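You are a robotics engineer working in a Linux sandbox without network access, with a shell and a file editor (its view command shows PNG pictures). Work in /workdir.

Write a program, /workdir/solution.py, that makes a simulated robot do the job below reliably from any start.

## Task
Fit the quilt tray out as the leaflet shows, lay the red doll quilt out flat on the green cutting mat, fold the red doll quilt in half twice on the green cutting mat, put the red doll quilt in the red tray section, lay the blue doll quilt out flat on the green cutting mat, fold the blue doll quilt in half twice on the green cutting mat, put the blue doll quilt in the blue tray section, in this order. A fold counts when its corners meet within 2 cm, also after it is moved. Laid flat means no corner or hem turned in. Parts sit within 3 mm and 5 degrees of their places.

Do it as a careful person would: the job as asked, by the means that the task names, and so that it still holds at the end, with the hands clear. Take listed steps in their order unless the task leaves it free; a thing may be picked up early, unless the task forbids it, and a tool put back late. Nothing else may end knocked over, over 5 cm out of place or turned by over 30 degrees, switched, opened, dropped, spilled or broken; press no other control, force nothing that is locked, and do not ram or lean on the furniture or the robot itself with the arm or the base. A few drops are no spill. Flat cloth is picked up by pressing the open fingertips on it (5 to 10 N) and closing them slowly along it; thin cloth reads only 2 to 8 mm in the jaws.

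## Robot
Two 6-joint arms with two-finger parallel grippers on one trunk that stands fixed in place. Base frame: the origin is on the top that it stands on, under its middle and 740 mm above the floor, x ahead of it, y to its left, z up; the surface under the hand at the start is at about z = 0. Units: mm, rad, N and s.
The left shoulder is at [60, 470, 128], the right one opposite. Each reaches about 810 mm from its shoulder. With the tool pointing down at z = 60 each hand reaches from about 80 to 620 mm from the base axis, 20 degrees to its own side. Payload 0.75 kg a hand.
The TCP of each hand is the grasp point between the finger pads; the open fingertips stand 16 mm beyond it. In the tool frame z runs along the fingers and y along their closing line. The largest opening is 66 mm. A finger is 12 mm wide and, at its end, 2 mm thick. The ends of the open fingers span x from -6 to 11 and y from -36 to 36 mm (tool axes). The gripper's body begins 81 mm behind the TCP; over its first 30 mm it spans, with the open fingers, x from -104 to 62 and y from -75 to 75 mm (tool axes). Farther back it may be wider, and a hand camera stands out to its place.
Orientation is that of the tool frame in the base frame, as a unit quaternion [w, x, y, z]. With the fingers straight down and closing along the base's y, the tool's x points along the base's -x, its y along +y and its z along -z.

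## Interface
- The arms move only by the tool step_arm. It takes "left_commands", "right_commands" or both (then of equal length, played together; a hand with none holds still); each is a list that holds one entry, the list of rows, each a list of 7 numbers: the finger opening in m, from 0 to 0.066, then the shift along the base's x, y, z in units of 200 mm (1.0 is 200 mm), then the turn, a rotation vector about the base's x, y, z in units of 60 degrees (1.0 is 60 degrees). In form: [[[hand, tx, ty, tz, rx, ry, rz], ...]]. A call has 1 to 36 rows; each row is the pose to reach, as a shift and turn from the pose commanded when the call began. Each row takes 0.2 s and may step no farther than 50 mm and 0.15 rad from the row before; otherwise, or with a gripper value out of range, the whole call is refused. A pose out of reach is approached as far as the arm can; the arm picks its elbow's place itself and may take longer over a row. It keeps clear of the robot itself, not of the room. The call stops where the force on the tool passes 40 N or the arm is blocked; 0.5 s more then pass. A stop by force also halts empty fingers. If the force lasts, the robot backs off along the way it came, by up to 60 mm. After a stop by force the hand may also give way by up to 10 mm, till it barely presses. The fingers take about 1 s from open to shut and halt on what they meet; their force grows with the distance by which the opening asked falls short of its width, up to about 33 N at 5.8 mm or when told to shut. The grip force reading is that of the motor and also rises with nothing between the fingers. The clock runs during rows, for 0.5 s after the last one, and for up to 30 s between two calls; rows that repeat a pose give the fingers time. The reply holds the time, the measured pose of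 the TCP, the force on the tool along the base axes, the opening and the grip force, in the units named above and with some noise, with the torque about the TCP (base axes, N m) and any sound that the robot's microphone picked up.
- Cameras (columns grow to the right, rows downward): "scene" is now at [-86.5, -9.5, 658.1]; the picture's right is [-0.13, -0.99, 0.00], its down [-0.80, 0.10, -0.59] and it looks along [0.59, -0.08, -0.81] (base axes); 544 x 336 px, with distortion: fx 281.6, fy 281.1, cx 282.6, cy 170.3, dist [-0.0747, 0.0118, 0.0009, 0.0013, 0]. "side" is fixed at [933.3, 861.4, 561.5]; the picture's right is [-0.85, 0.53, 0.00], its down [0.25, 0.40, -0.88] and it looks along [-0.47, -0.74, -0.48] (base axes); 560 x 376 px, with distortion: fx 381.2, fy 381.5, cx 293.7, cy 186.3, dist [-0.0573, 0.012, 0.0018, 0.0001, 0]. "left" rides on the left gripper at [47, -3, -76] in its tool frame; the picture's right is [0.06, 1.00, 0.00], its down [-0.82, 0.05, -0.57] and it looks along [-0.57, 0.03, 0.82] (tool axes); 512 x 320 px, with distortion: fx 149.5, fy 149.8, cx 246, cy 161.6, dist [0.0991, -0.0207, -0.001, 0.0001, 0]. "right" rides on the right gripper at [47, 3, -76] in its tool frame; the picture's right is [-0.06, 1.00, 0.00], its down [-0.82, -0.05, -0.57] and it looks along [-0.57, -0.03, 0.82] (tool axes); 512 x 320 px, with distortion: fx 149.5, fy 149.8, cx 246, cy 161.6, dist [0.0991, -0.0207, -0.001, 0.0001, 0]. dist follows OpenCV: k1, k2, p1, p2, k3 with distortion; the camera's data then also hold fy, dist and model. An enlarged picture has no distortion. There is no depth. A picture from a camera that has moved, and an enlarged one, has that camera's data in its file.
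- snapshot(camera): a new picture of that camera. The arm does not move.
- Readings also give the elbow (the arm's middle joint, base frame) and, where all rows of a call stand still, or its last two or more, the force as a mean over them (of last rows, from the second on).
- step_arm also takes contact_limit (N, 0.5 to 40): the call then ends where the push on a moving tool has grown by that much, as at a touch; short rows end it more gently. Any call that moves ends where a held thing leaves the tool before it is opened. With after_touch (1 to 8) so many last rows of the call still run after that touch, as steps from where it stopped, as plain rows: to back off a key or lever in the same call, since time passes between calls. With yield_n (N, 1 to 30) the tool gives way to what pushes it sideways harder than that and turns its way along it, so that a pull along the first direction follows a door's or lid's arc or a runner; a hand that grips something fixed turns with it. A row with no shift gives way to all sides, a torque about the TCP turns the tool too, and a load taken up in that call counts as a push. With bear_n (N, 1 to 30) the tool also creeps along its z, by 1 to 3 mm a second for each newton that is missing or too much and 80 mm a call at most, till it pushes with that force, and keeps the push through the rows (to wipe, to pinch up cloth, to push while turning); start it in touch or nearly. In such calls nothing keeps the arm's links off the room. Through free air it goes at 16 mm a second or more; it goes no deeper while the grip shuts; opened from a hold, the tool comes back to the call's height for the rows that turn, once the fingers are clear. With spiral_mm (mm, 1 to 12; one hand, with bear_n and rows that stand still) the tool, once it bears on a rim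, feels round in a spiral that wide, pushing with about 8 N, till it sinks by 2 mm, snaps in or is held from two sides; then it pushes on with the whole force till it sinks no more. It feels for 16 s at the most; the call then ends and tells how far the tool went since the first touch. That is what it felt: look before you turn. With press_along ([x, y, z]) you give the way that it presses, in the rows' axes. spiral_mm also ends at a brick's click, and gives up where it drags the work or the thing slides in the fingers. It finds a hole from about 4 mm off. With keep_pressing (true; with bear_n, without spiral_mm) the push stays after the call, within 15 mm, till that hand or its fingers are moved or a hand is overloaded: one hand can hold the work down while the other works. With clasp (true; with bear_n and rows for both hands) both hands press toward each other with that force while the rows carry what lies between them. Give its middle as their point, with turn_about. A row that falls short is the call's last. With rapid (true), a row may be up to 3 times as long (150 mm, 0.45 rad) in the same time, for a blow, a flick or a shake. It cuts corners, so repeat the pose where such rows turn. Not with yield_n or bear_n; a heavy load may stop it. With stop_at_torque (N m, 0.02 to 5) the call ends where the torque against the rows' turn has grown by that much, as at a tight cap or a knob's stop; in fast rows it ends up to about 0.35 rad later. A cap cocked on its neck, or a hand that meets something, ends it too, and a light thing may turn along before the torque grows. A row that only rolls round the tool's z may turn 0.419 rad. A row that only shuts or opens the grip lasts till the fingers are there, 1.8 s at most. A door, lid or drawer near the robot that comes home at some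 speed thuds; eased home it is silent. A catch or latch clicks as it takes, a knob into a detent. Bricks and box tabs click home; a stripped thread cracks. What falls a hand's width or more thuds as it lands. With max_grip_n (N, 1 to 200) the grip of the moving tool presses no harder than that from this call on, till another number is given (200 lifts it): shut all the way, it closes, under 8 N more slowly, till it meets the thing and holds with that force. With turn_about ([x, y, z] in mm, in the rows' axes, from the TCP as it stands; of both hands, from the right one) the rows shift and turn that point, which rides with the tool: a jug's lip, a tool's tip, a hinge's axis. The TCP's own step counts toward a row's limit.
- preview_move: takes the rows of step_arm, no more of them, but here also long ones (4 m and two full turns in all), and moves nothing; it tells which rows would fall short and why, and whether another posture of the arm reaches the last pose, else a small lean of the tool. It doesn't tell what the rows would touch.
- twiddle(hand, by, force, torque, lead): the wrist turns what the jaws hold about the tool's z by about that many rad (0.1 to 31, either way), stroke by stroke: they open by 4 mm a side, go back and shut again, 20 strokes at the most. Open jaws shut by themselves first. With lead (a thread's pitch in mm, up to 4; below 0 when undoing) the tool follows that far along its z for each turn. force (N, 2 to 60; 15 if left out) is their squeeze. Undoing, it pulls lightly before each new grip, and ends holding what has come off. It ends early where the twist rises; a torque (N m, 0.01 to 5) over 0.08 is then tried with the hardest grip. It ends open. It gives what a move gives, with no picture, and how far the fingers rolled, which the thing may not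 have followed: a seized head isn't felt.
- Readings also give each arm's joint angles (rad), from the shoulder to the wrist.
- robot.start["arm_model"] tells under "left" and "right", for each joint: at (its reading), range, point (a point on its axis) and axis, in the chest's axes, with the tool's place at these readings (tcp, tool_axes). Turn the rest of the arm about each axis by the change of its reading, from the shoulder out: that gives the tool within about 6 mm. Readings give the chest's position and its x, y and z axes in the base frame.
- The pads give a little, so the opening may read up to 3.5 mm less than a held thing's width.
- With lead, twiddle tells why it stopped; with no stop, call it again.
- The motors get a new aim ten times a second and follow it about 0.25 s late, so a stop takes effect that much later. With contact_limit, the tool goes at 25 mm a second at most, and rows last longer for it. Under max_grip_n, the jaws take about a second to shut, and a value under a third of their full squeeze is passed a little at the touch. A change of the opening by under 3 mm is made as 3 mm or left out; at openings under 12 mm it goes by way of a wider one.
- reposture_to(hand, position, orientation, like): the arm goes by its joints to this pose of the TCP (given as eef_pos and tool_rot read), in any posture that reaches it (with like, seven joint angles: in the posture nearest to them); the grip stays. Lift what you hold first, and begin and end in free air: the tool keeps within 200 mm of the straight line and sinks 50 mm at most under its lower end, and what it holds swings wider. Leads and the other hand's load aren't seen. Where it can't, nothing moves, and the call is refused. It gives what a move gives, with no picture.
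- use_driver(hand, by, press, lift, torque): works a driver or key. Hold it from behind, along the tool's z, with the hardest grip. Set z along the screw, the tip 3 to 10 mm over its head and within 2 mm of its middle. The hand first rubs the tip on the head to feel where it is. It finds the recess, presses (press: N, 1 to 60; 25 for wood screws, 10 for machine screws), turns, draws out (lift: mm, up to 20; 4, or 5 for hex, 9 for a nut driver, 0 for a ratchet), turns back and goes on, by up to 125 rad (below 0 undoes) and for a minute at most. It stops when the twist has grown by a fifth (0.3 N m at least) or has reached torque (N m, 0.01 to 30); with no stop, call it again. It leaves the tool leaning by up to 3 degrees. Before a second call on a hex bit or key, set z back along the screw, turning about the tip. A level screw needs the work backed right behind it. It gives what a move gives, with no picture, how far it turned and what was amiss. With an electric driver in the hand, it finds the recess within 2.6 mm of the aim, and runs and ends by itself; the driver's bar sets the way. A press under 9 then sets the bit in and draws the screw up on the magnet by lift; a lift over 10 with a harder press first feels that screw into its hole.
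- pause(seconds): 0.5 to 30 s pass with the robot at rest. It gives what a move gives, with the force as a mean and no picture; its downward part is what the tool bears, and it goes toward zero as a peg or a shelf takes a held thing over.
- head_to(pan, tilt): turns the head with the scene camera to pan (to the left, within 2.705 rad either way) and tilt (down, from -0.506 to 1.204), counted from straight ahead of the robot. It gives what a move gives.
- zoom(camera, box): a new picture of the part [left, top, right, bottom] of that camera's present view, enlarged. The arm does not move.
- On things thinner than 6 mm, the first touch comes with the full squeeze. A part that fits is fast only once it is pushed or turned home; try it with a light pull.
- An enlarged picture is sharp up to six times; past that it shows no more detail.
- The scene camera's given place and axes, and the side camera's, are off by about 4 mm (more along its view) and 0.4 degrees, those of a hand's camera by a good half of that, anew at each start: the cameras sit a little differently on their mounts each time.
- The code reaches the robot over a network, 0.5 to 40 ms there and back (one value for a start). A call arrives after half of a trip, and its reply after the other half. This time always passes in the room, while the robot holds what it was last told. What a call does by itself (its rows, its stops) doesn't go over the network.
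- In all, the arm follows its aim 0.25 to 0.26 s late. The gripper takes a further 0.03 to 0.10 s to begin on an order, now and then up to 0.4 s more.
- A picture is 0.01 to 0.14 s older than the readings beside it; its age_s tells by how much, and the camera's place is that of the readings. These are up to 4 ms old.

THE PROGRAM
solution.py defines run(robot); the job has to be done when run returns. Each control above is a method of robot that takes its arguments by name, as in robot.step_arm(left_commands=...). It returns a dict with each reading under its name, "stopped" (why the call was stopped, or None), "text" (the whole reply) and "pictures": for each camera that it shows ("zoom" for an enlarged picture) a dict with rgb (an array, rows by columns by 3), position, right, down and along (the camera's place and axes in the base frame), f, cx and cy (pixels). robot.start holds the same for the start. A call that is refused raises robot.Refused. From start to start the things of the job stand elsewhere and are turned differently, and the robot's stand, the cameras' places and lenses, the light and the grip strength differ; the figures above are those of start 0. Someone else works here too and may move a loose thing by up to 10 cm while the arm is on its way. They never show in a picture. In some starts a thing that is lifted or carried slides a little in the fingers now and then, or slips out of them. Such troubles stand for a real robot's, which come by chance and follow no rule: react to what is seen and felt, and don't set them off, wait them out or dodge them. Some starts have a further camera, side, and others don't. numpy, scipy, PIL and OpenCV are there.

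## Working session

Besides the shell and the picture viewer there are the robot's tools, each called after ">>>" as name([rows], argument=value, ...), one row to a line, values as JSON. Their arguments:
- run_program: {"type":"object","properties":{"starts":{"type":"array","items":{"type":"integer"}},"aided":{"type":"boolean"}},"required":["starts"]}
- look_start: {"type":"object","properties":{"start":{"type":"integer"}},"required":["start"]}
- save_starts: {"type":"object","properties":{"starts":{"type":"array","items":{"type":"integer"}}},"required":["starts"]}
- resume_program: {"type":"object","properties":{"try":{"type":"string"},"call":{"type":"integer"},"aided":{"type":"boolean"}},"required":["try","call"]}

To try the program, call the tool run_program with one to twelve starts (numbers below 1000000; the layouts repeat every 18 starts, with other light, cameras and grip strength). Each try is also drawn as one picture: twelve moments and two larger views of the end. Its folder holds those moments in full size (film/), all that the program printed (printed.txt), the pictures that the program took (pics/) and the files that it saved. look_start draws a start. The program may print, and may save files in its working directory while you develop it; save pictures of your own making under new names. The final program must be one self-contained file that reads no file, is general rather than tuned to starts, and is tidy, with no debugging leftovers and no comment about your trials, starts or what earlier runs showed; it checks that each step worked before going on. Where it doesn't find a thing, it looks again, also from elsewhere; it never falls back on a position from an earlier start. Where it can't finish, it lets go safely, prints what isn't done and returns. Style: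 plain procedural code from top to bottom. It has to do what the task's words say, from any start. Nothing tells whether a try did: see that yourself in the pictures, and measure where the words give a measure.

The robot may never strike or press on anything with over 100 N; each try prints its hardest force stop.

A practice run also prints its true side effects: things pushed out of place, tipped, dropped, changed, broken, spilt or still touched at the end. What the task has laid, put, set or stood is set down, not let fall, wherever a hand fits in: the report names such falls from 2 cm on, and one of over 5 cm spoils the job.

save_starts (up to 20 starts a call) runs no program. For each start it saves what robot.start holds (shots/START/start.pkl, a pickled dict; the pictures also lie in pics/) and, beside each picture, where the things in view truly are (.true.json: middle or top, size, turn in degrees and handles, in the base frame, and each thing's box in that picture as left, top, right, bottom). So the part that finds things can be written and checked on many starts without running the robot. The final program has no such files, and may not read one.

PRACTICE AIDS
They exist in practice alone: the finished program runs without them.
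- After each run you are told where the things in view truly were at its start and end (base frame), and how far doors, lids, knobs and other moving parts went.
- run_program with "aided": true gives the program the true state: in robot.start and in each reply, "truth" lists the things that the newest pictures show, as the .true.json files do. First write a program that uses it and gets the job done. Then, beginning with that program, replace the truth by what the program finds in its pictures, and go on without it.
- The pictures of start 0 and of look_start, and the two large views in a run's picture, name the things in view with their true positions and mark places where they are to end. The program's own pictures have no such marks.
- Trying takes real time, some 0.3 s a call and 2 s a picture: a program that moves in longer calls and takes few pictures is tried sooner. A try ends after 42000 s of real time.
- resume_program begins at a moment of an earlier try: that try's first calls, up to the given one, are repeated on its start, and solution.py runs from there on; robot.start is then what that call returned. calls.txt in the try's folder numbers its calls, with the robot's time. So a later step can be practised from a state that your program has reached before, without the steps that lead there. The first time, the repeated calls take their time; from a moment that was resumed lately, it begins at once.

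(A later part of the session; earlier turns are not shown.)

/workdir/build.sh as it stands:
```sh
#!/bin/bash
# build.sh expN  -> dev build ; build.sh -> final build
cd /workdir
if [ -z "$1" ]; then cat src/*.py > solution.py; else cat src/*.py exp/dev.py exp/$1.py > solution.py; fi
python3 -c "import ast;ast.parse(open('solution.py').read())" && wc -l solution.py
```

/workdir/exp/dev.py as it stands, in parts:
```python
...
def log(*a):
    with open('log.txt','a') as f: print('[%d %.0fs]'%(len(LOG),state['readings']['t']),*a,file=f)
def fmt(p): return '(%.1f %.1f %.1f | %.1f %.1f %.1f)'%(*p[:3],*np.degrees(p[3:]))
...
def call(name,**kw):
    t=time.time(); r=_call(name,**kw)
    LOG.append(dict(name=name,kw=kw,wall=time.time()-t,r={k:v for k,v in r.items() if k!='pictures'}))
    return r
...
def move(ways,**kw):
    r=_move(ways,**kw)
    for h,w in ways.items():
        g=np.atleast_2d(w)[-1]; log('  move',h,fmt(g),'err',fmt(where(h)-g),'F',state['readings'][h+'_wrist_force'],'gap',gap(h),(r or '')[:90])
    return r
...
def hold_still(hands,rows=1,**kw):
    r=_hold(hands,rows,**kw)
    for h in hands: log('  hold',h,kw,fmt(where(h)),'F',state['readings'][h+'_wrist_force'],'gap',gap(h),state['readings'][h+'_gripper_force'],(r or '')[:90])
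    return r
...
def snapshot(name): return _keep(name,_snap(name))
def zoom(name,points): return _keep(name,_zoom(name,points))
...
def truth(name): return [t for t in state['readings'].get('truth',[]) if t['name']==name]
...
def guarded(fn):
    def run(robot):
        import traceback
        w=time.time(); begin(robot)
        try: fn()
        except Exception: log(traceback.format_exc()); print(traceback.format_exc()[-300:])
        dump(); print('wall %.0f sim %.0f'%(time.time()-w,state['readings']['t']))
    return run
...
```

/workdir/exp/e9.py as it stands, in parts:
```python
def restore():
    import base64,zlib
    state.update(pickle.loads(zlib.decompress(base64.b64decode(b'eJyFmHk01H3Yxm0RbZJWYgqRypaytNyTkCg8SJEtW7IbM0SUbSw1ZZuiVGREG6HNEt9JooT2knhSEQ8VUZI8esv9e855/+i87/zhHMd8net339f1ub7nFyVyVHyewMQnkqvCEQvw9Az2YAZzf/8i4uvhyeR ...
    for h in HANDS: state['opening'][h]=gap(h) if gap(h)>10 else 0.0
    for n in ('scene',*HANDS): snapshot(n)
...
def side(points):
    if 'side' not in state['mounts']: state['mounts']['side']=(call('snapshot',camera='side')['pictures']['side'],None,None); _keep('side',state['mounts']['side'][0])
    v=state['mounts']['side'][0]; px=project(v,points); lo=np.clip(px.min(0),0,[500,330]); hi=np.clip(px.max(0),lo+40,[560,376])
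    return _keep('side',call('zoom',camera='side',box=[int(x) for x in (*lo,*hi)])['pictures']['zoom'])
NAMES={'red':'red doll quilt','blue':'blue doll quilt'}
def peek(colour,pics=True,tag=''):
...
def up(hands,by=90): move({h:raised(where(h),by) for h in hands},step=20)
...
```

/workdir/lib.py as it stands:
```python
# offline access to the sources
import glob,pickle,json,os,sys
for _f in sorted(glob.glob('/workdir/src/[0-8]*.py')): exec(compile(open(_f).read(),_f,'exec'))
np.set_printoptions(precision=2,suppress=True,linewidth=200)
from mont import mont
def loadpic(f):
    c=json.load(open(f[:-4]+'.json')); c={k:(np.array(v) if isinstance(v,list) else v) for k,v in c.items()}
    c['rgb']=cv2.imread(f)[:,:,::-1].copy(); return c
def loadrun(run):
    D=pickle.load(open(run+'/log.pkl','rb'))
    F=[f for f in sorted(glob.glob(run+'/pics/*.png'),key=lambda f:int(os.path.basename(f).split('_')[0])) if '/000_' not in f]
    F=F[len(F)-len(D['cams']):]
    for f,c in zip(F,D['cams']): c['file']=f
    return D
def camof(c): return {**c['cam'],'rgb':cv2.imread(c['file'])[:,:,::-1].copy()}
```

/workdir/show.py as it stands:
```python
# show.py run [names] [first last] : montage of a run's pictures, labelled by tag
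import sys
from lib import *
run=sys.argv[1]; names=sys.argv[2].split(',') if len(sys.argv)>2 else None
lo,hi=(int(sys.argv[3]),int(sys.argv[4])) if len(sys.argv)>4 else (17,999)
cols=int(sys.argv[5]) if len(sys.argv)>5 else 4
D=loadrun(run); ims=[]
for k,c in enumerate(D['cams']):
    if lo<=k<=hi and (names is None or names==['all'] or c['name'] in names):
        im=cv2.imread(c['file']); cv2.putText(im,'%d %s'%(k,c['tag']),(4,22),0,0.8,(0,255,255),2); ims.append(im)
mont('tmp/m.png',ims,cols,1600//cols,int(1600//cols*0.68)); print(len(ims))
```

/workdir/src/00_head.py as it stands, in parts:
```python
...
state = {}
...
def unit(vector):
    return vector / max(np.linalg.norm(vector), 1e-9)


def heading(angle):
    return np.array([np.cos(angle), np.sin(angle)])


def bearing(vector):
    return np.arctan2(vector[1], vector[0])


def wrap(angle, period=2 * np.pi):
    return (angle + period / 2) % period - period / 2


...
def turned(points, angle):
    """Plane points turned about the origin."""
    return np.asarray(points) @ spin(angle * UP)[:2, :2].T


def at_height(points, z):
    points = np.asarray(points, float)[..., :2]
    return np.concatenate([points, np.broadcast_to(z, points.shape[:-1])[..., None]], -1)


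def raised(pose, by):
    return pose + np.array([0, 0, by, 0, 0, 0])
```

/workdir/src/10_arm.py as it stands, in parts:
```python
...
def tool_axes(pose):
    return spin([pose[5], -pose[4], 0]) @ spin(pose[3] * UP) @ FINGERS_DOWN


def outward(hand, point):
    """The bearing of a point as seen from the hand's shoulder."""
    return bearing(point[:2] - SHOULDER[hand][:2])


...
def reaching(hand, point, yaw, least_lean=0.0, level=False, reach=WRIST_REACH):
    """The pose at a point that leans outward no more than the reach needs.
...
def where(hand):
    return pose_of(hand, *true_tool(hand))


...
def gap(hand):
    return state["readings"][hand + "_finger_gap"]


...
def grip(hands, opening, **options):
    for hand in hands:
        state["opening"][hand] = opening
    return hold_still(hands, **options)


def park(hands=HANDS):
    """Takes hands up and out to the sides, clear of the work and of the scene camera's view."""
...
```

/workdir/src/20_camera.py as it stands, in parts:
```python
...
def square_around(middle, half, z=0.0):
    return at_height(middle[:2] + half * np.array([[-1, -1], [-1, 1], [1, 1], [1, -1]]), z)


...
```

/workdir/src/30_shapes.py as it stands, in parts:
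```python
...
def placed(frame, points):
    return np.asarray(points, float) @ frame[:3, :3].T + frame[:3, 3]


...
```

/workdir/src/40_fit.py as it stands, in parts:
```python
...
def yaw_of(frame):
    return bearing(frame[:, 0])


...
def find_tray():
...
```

View /workdir/tmp/m.png

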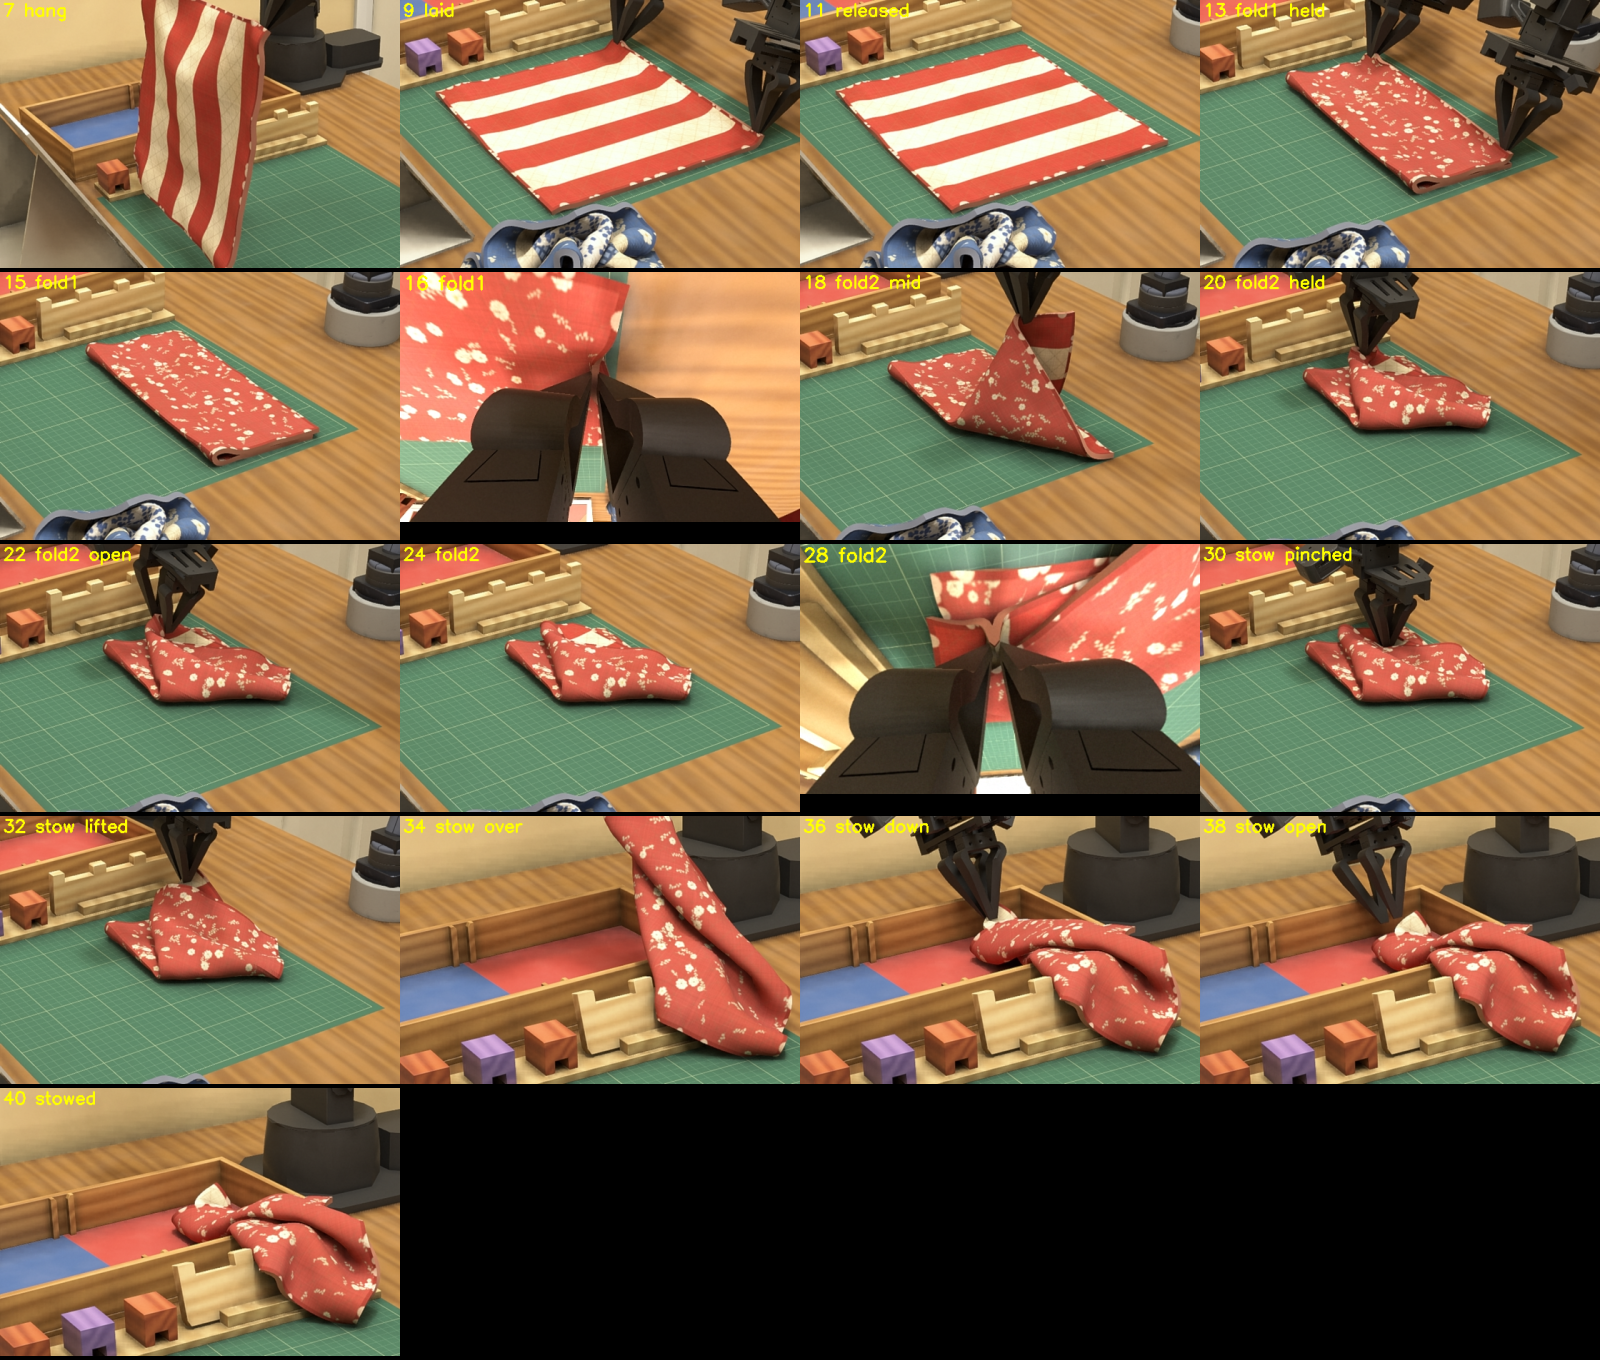

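```bash
cd /workdir
sed -n 1,3p runs/015_start0/calls.txt; sed -n '36,42p;132,138p' runs/015_start0/calls.txt
python3 - <<'E'
p='exp/cl2.py'; s=open(p).read()
s+='''
def scoop(h,edge,u,lean,bite,clear=10,steps=5,press=6,sink=3,high=110):
    """edge point, u inward unit vector"""
    w=(bite+clear)/np.cos(lean); yaw=outward(h,edge)+wrap(bearing(u)+np.pi/2-outward(h,edge),np.pi)
    p=np.r_[edge+u*(bite-w/2*np.cos(lean)),w/2*np.sin(lean),yaw,u*lean]
    state['opening'][h]=w
    move({h:[raised(where(h),max(0,high-where(h)[2])),raised(p,high),raised(p,45)]})
    move({h:raised(p,10)},step=12,rest=1)
    hold_still([h],6,bear_n=press,press_along=[0,0,-1]); snapshot(h); side(square_around(edge,60,10))
    rows=[]
    for f in np.linspace(0,1,2*steps+1)[1:]:
        rows.append([w*(1-f)/1000,*(u*f*w/2*np.cos(lean)/200),-f*(w/2*np.sin(lean)+sink)/200,0,0,0])
    r=call('step_arm',**{h+'_commands':[rows+[rows[-1]]*2]}); state['opening'][h]=0
    log('  closed',h,fmt(where(h)),'want',edge+u*bite,'gap',gap(h),state['readings'][h+'_wrist_force'],r['stopped']); snapshot(h); side(square_around(edge,60,10))
    return np.r_[edge+u*bite,0,yaw,u*lean]
def fold2(C,tag='',short=26,height=0.42,bite=22,lean=0.42,along=55):
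    o=np.argsort(-C[:,1]); L=C[o[:2],:2].mean(0); R=C[o[2:],:2].mean(0); u=unit(R-L); n=turned(u,np.pi/2)
    h='left'; G=scoop(h,L+n*along,u,lean,bite); p=G[:2]; t_=R+n*along-u*short; yaw=G[3]
    way=[]
    for t in np.linspace(0.25,np.pi,12):
        f=(1-np.cos(t))/2; q=reaching(h,at_height(p*(1-f)+t_*f,18+12*f+np.sin(t)*height*np.linalg.norm(p-t_)),yaw,reach=590)
        if f<0.3: q[4:]=u*lean*(1-f/0.3)
        way.append(q)
    move({h:way[:5]},step=20); peek('red',tag='fold2 mid'+tag)
    move({h:way[5:]},step=20,rest=1); peek('red',tag='fold2 held'+tag)
    grip([h],34); peek('red',tag='fold2 open'+tag)
    now=where(h); move({h:[reaching(h,now[:3]+[*(u*15),20],yaw,reach=590),reaching(h,now[:3]+[*(u*15),70],yaw,reach=590)]},step=12)
    park(); return peek('red',tag='fold2'+tag),u,n
def stow(C,u,n,bite=26,lean=0.5,along=55):
    find_tray(); T=state['tray']; mid=placed(T,[-104,0,0])[:2]; log('section',mid)
    h='right'; K=C[:,:2].mean(0); K=K+u*((C[:,:2]-K)@u).max()
    G=scoop(h,K+n*along,-u,lean,bite); peek('red',tag='stow pinched')
    up([h],70); peek('red',tag='stow lifted')
    yaw=yaw_of(T); v=heading(yaw+np.pi/2); c=mid-heading(yaw)*(69-along)
    move({h:[raised(G,215),np.r_[c+v*30,215,yaw,v*0.3]]},step=25,rest=2)
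    def pk(tag):
        state['tag']=tag; zoom('scene',square_around(mid,150)); side(square_around(mid,150,40)); q=truth(NAMES['red'])
        if q: log('PEEK',tag,q[0]['own_corners'],q[0]['centre'],q[0]['top_z'])
    pk('stow over')
    move({h:[np.r_[c+v*s,z,yaw,v*l] for s,z,l in ((30,150,0.3),(10,125,0.4),(-20,90,0.45),(-42,55,0.45),(-45,30,0.4))]},step=15,rest=1); pk('stow down')
    grip([h],28); pk('stow open')
    move({h:raised(where(h),80)},step=15); park(); pk('stowed')
'''
open(p,'w').write(s)
E
cat > exp/e9_.py <<'E'
def main():
    restore(); my=state['mat'][1]; C=peek('red',tag='start')
    C,u,n=fold2(C)
    if np.ptp(C[:,:2],axis=0).max()<45: stow(C,u,n)
run=guarded(main)
E
cat exp/resume_state.py exp/cl.py exp/cl2.py exp/e9_.py > exp/e9.py; ./build.sh e9
```

```text
1 2.0 s step_arm
2 2.0 s snapshot
3 2.0 s zoom
36 57.0 s step_arm
37 63.9 s step_arm
38 65.4 s step_arm
39 68.3 s step_arm
40 70.4 s step_arm
41 71.5 s step_arm
42 72.4 s step_arm
132 235.8 s step_arm
133 237.4 s step_arm
134 242.7 s step_arm
135 242.7 s zoom
136 242.7 s zoom
137 245.6 s step_arm
138 247.0 s step_arm
1277 solution.py
```

>>> resume_program(try="runs/015_start0", call=134, aided=true)

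```text
start 0: the program ran to its end; ended at 288 s after 56 calls; force stops 1, the hardest at 40 N; side effects: none; picture: runs/016_start0/film.png
truly, at the start (base frame, mm): oak quilt tray middle [379.0, -368.0, 25.0], turned -87.0 degrees; tray divider middle [290.0, -195.0, 36.0], turned 0.0 degrees; cedar block middle [420.0, -195.0, 24.0], turned 0.0 degrees; lavender block middle [480.0, -195.0, 24.0], turned 0.0 degrees; cedar block middle [540.0, -195.0, 24.0], turned 0.0 degrees; red doll quilt middle [298.0, 268.0, 20.0], its own corners [[296.0, 264.0, 3.0], [377.0, 326.0, 10.0], [418.0, 199.0, 22.0], [221.0, 178.0, 3.0]], 35% lying open; green cutting mat top [380.0, 0.0, 0.0], turned -90.0 degrees; red tray section top [275.0, -373.0, 6.0], turned -87.0 degrees; blue doll quilt middle [548.0, 261.0, 22.0], its own corners [[460.0, 265.0, 3.0], [576.0, 327.0, 3.0], [668.0, 245.0, 9.0], [546.0, 264.0, 74.0]], 28% lying open; blue tray section top [483.0, -362.0, 6.0], turned -87.0 degrees; fittings holder middle [375.0, -195.0, 10.0], turned -90.0 degrees
truly, at the end (base frame, mm): oak quilt tray middle [379.0, -368.0, 25.0], turned -87.0 degrees; tray divider middle [294.0, -185.0, 36.0], turned -1.0 degrees; cedar block middle [423.0, -192.0, 24.0], turned -1.0 degrees; lavender block middle [483.0, -193.0, 24.0], turned -1.0 degrees; cedar block middle [543.0, -194.0, 24.0], turned -1.0 degrees; red doll quilt middle [269.0, -371.0, 20.0], its own corners [[201.0, -436.0, 9.0], [209.0, -429.0, 33.0], [214.0, -448.0, 37.0], [224.0, -459.0, 28.0]], 27% lying open; green cutting mat top [380.0, 0.0, 0.0], turned -90.0 degrees; red tray section top [275.0, -373.0, 6.0], turned -87.0 degrees; blue doll quilt middle [548.0, 261.0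, 22.0], its own corners [[460.0, 265.0, 3.0], [576.0, 327.0, 3.0], [668.0, 245.0, 9.0], [546.0, 264.0, 74.0]], 28% lying open; blue tray section top [483.0, -362.0, 6.0], turned -87.0 degrees; fittings holder middle [378.0, -192.0, 10.0], turned -91.0 degrees
wall 383 sim 288
```

```bash
cd /workdir; cat runs/016_start0/log.txt | grep 'PEEK\|closed\|stretch\|stopped\|bear_n\| 30.0 |' | cut -c1-190 ; python3 show.py runs/016_start0 left,right,side 6 80 4
```

```text
[6 243s] PEEK start [[227, -118, 3], [246, 178, 3], [239, 180, 10], [215, -114, 7]] sides [296.6  10.1 295.   13.3] open 0.51 top 18.0 {}
[9 249s]   hold left {'bear_n': 6, 'press_along': [0, 0, -1]} (296.4 169.3 8.7 | -3.6 -2.0 -24.2) F [-3.9, 6.5, 18.9] gap 35.5 0.0 
[12 250s]   closed left (298.0 172.0 4.9 | -2.8 -1.8 -24.2) want [296.  152.7] gap 17.2 [-1.4, 1.2, -0.4] stopped in row 5 (left hand): the force on the tool passed its limit at 40 N (the re
[17 253s] PEEK fold2 mid [[227, -111, 3], [245, 61, 124], [236, 51, 131], [215, -106, 7]] sides [211.1  15.2 201.2  13.6] open 0.35 top 134.0 {}
[18 256s]   move left (278.0 -94.4 30.0 | -4.2 2.9 -7.5) err (-1.2 1.6 -4.0 | 0.2 0.1 0.5) F [0.0, -1.3, 4.7] gap 3.1 
[20 256s] PEEK fold2 held [[227, -110, 3], [229, -95, 23], [222, -108, 27], [215, -105, 8]] sides [25.1 15.3 20.5 13.9] open 0.26 top 56.0 {}
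[23 257s] PEEK fold2 open [[226, -109, 3], [225, -93, 22], [220, -111, 20], [215, -105, 7]] sides [24.9 18.8 15.2 12.4] open 0.27 top 42.0 {}
[27 263s] PEEK fold2 [[226, -109, 3], [224, -93, 21], [219, -111, 14], [214, -105, 7]] sides [24.2 19.9 10.5 13.3] open 0.27 top 40.0 {}
[33 270s]   hold right {'bear_n': 6, 'press_along': [0, 0, -1]} (277.8 -104.9 13.2 | -5.0 2.1 29.1) F [-1.2, -1.7, 13.3] gap 41.3 0.1 
[36 273s]   closed right (284.0 -88.2 9.1 | -5.8 3.0 30.0) want [277.3 -89.5] gap 5.1 [-3.4, -9.6, 23.5] None
[40 273s] PEEK stow pinched [[231, -100, 3], [232, -85, 27], [232, -100, 32], [225, -98, 22]] sides [28.3 15.8 12.4 20. ] open 0.26 top 42.0 {}
[43 275s] PEEK stow lifted [[219, -104, 3], [228, -74, 80], [226, -84, 89], [219, -87, 71]] sides [83.1 13.6 19.5 70.1] open 0.25 top 89.0 {}
[46 279s] PEEK stow over [[180.0, -407.0, 59.0], [205.0, -338.0, 223.0], [206.0, -352.0, 238.0], [201.0, -360.0, 224.0]] [256.0, -332.0, 137.0] 238.0
[47 283s]   move right (266.9 -419.1 30.0 | 3.6 -1.5 22.9) err (-3.0 1.6 0.9 | -0.0 0.0 0.4) F [0.2, -0.9, 4.6] gap 3.9 
[49 283s] PEEK stow down [[201.0, -436.0, 9.0], [212.0, -419.0, 44.0], [211.0, -432.0, 47.0], [218.0, -441.0, 29.0]] [267.0, -369.0, 20.0] 49.0
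[52 284s] PEEK stow open [[201.0, -436.0, 9.0], [215.0, -412.0, 52.0], [211.0, -438.0, 52.0], [219.0, -448.0, 34.0]] [268.0, -369.0, 21.0] 55.0
[56 288s] PEEK stowed [[201.0, -436.0, 9.0], [209.0, -429.0, 33.0], [214.0, -448.0, 37.0], [224.0, -459.0, 28.0]] [269.0, -371.0, 20.0] 46.0
18
```

View /workdir/tmp/m.png

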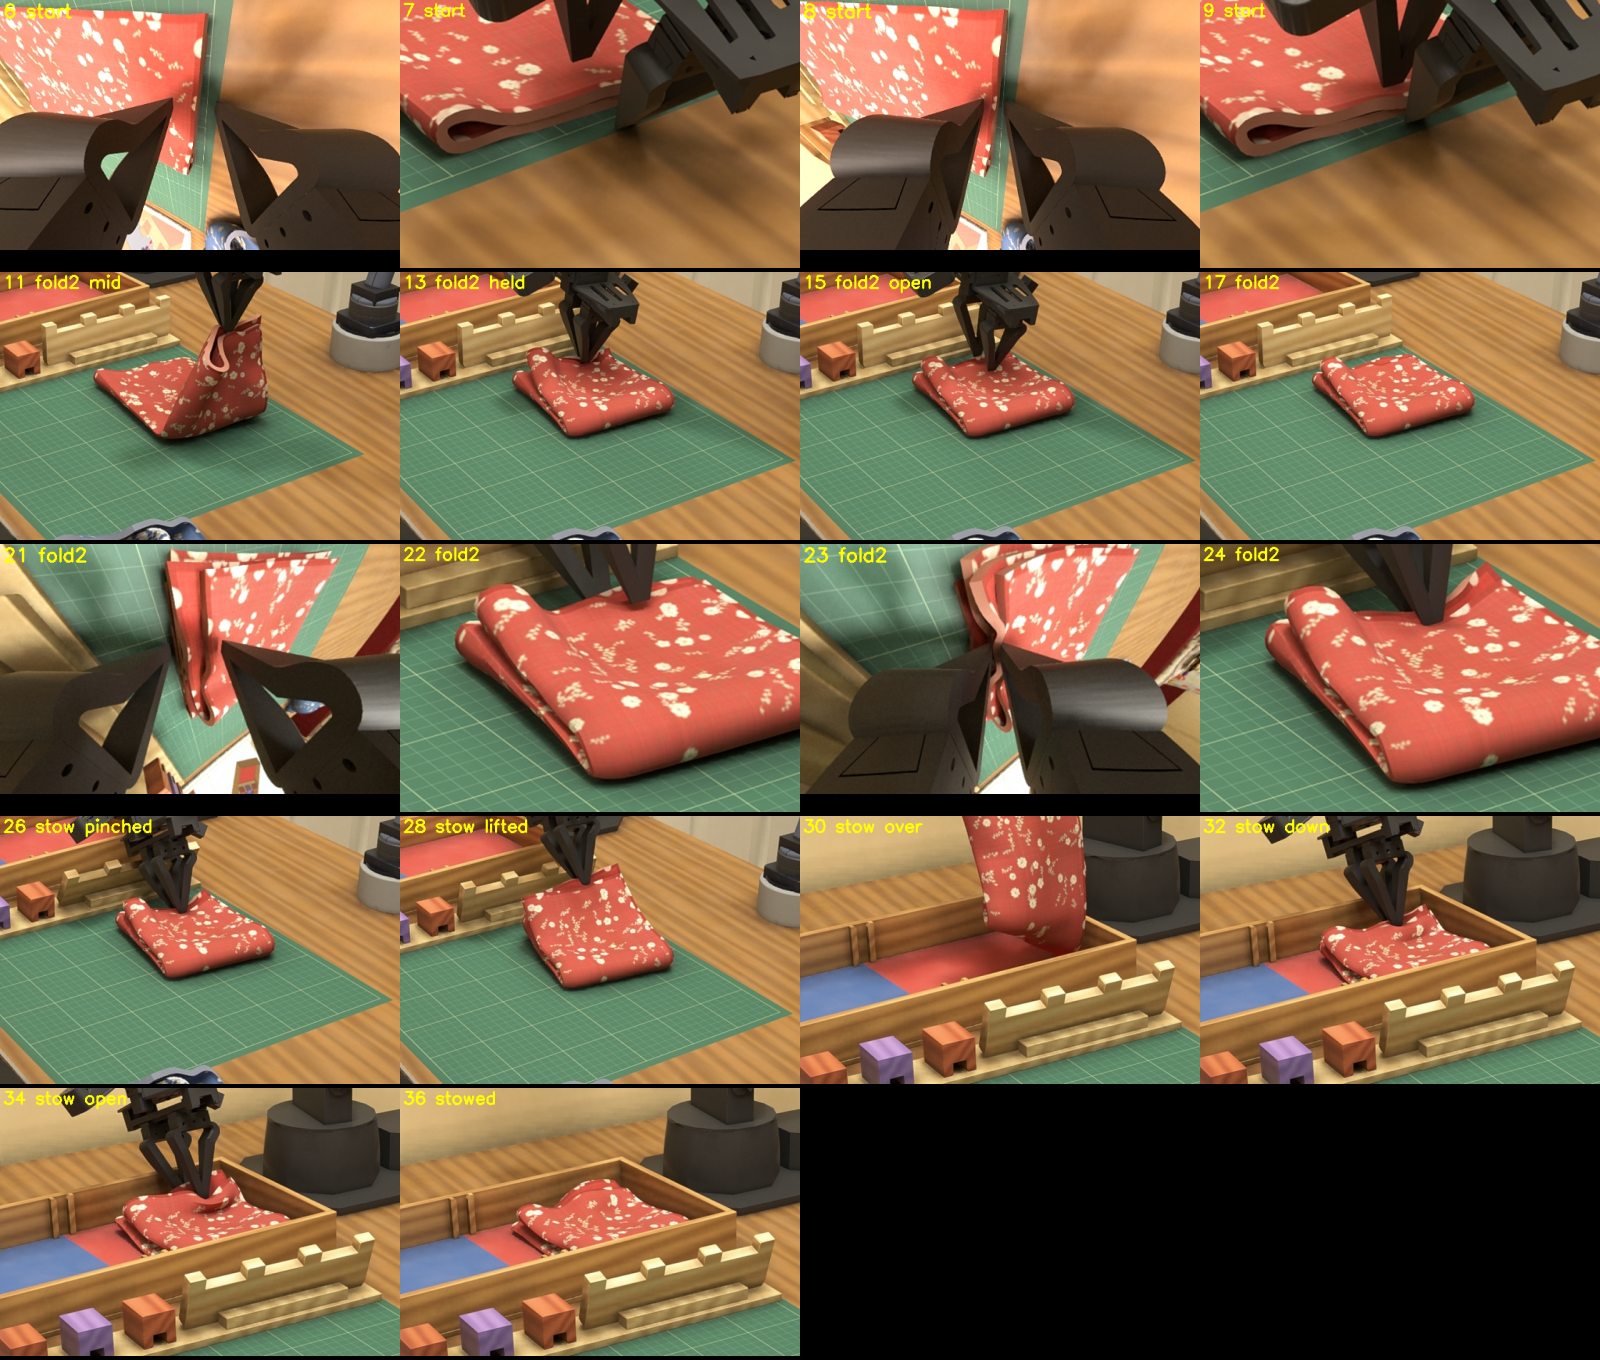

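```bash
cd /workdir
sed -n '157,163p' runs/016_start0/calls.txt
cat >> exp/cl2.py <<'E'
def watch(p,tag): state['tag']=tag; zoom('left',square_around(p,45,0).tolist()+square_around(p,45,55).tolist())
def scoop2(h,edge,u,lean,bite,w,press=4,steps=6,sink=0,look=True,high=70):
    yaw=outward(h,edge)+wrap(bearing(u)+np.pi/2-outward(h,edge),np.pi)
    p=np.r_[edge+u*(bite-w/2*np.cos(lean)),w/2*np.sin(lean),yaw,u*lean]
    state['opening'][h]=w
    move({h:[raised(where(h),max(0,high-where(h)[2])),raised(p,high),raised(p,30)]})
    move({h:raised(p,7)},step=12,rest=1)
    hold_still([h],8,bear_n=press,press_along=[0,0,-1])
    def outer(): q=where(h); return np.r_[(q[:2]-edge)@u-gap(h)/2*np.cos(lean),q[2]-gap(h)/2*np.sin(lean)]
    log('  outer',outer())
    for k in range(steps):
        f=(k+1)/steps; o=w*(1-f)
        d=np.r_[u*w/2*np.cos(lean),-(w/2*np.sin(lean)+sink)]/steps/200
        r=call('step_arm',**{h+'_commands':[[[(o+w/steps/2)/1000,*(d/2),0,0,0],[o/1000,*d,0,0,0]]]}); state['opening'][h]=o
        log('  closing gap',gap(h),'outer',outer(),state['readings'][h+'_wrist_force'],r['stopped'])
        if look and k>=1: watch(edge,'gap %.0f'%gap(h))
    hold_still([h],1); log('  closed',gap(h))
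    return np.r_[edge+u*bite,0,yaw,u*lean]
E
cat > exp/e10_.py <<'E'
def main():
    restore(); my=state['mat'][1]; C=peek('red',False,tag='start'); h='right'
    move({'left':np.array([215,150,70,-np.pi/2,0,-0.6])})
    for lean,bite,w,sink,look in ((0.62,28,52,0,True),(0.78,22,48,0,True)):
        u=heading(-0.07); edge=np.array([C[:,0].min()+4,C[:,1].min()+58])
        G=scoop2(h,edge,u,lean,bite,w,sink=sink,look=look)
        up([h],60); watch(edge,'lifted'); peek('red',False,tag='lifted')
        move({h:raised(G,14)},step=12); grip([h],30); watch(edge,'open')
        move({h:[np.r_[where(h)[:3]-70*tool_axes(where(h))[:,2],where(h)[3:]]]},step=15); C=peek('red',False,tag='back')
run=guarded(main)
E
cat exp/resume_state.py exp/cl.py exp/cl2.py exp/e10_.py > exp/e10.py; ./build.sh e10
```

```text
157 256.8 s zoom
158 258.7 s step_arm
159 263.2 s step_arm
160 263.2 s zoom
161 263.2 s zoom
162 263.2 s zoom
163 263.3 s snapshot
1300 solution.py
```

```bash
cd /workdir && ls && cat build.sh && wc -l src/* exp/cl.py exp/cl2.py exp/dev.py
```

```text
build.sh
cam.py
cols.py
cols2.py
dims.py
exp
fric.py
fric2.py
fric3.py
kin.py
lag.py
lib.py
matfit.py
mkresume.py
mont.py
pics
runs
shots
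show.py
solution.py
src
start0
tfit.py
tfit2.py
tips.py
tmp
#!/bin/bash
# build.sh expN  -> dev build ; build.sh -> final build
cd /workdir
if [ -z "$1" ]; then cat src/*.py > solution.py; else cat src/*.py exp/dev.py exp/$1.py > solution.py; fi
python3 -c "import ast;ast.parse(open('solution.py').read())" && wc -l solution.py
   76 src/00_head.py
  194 src/10_arm.py
  248 src/20_camera.py
  209 src/30_shapes.py
  287 src/40_fit.py
   81 exp/cl.py
  112 exp/cl2.py
   69 exp/dev.py
 1276 total
```

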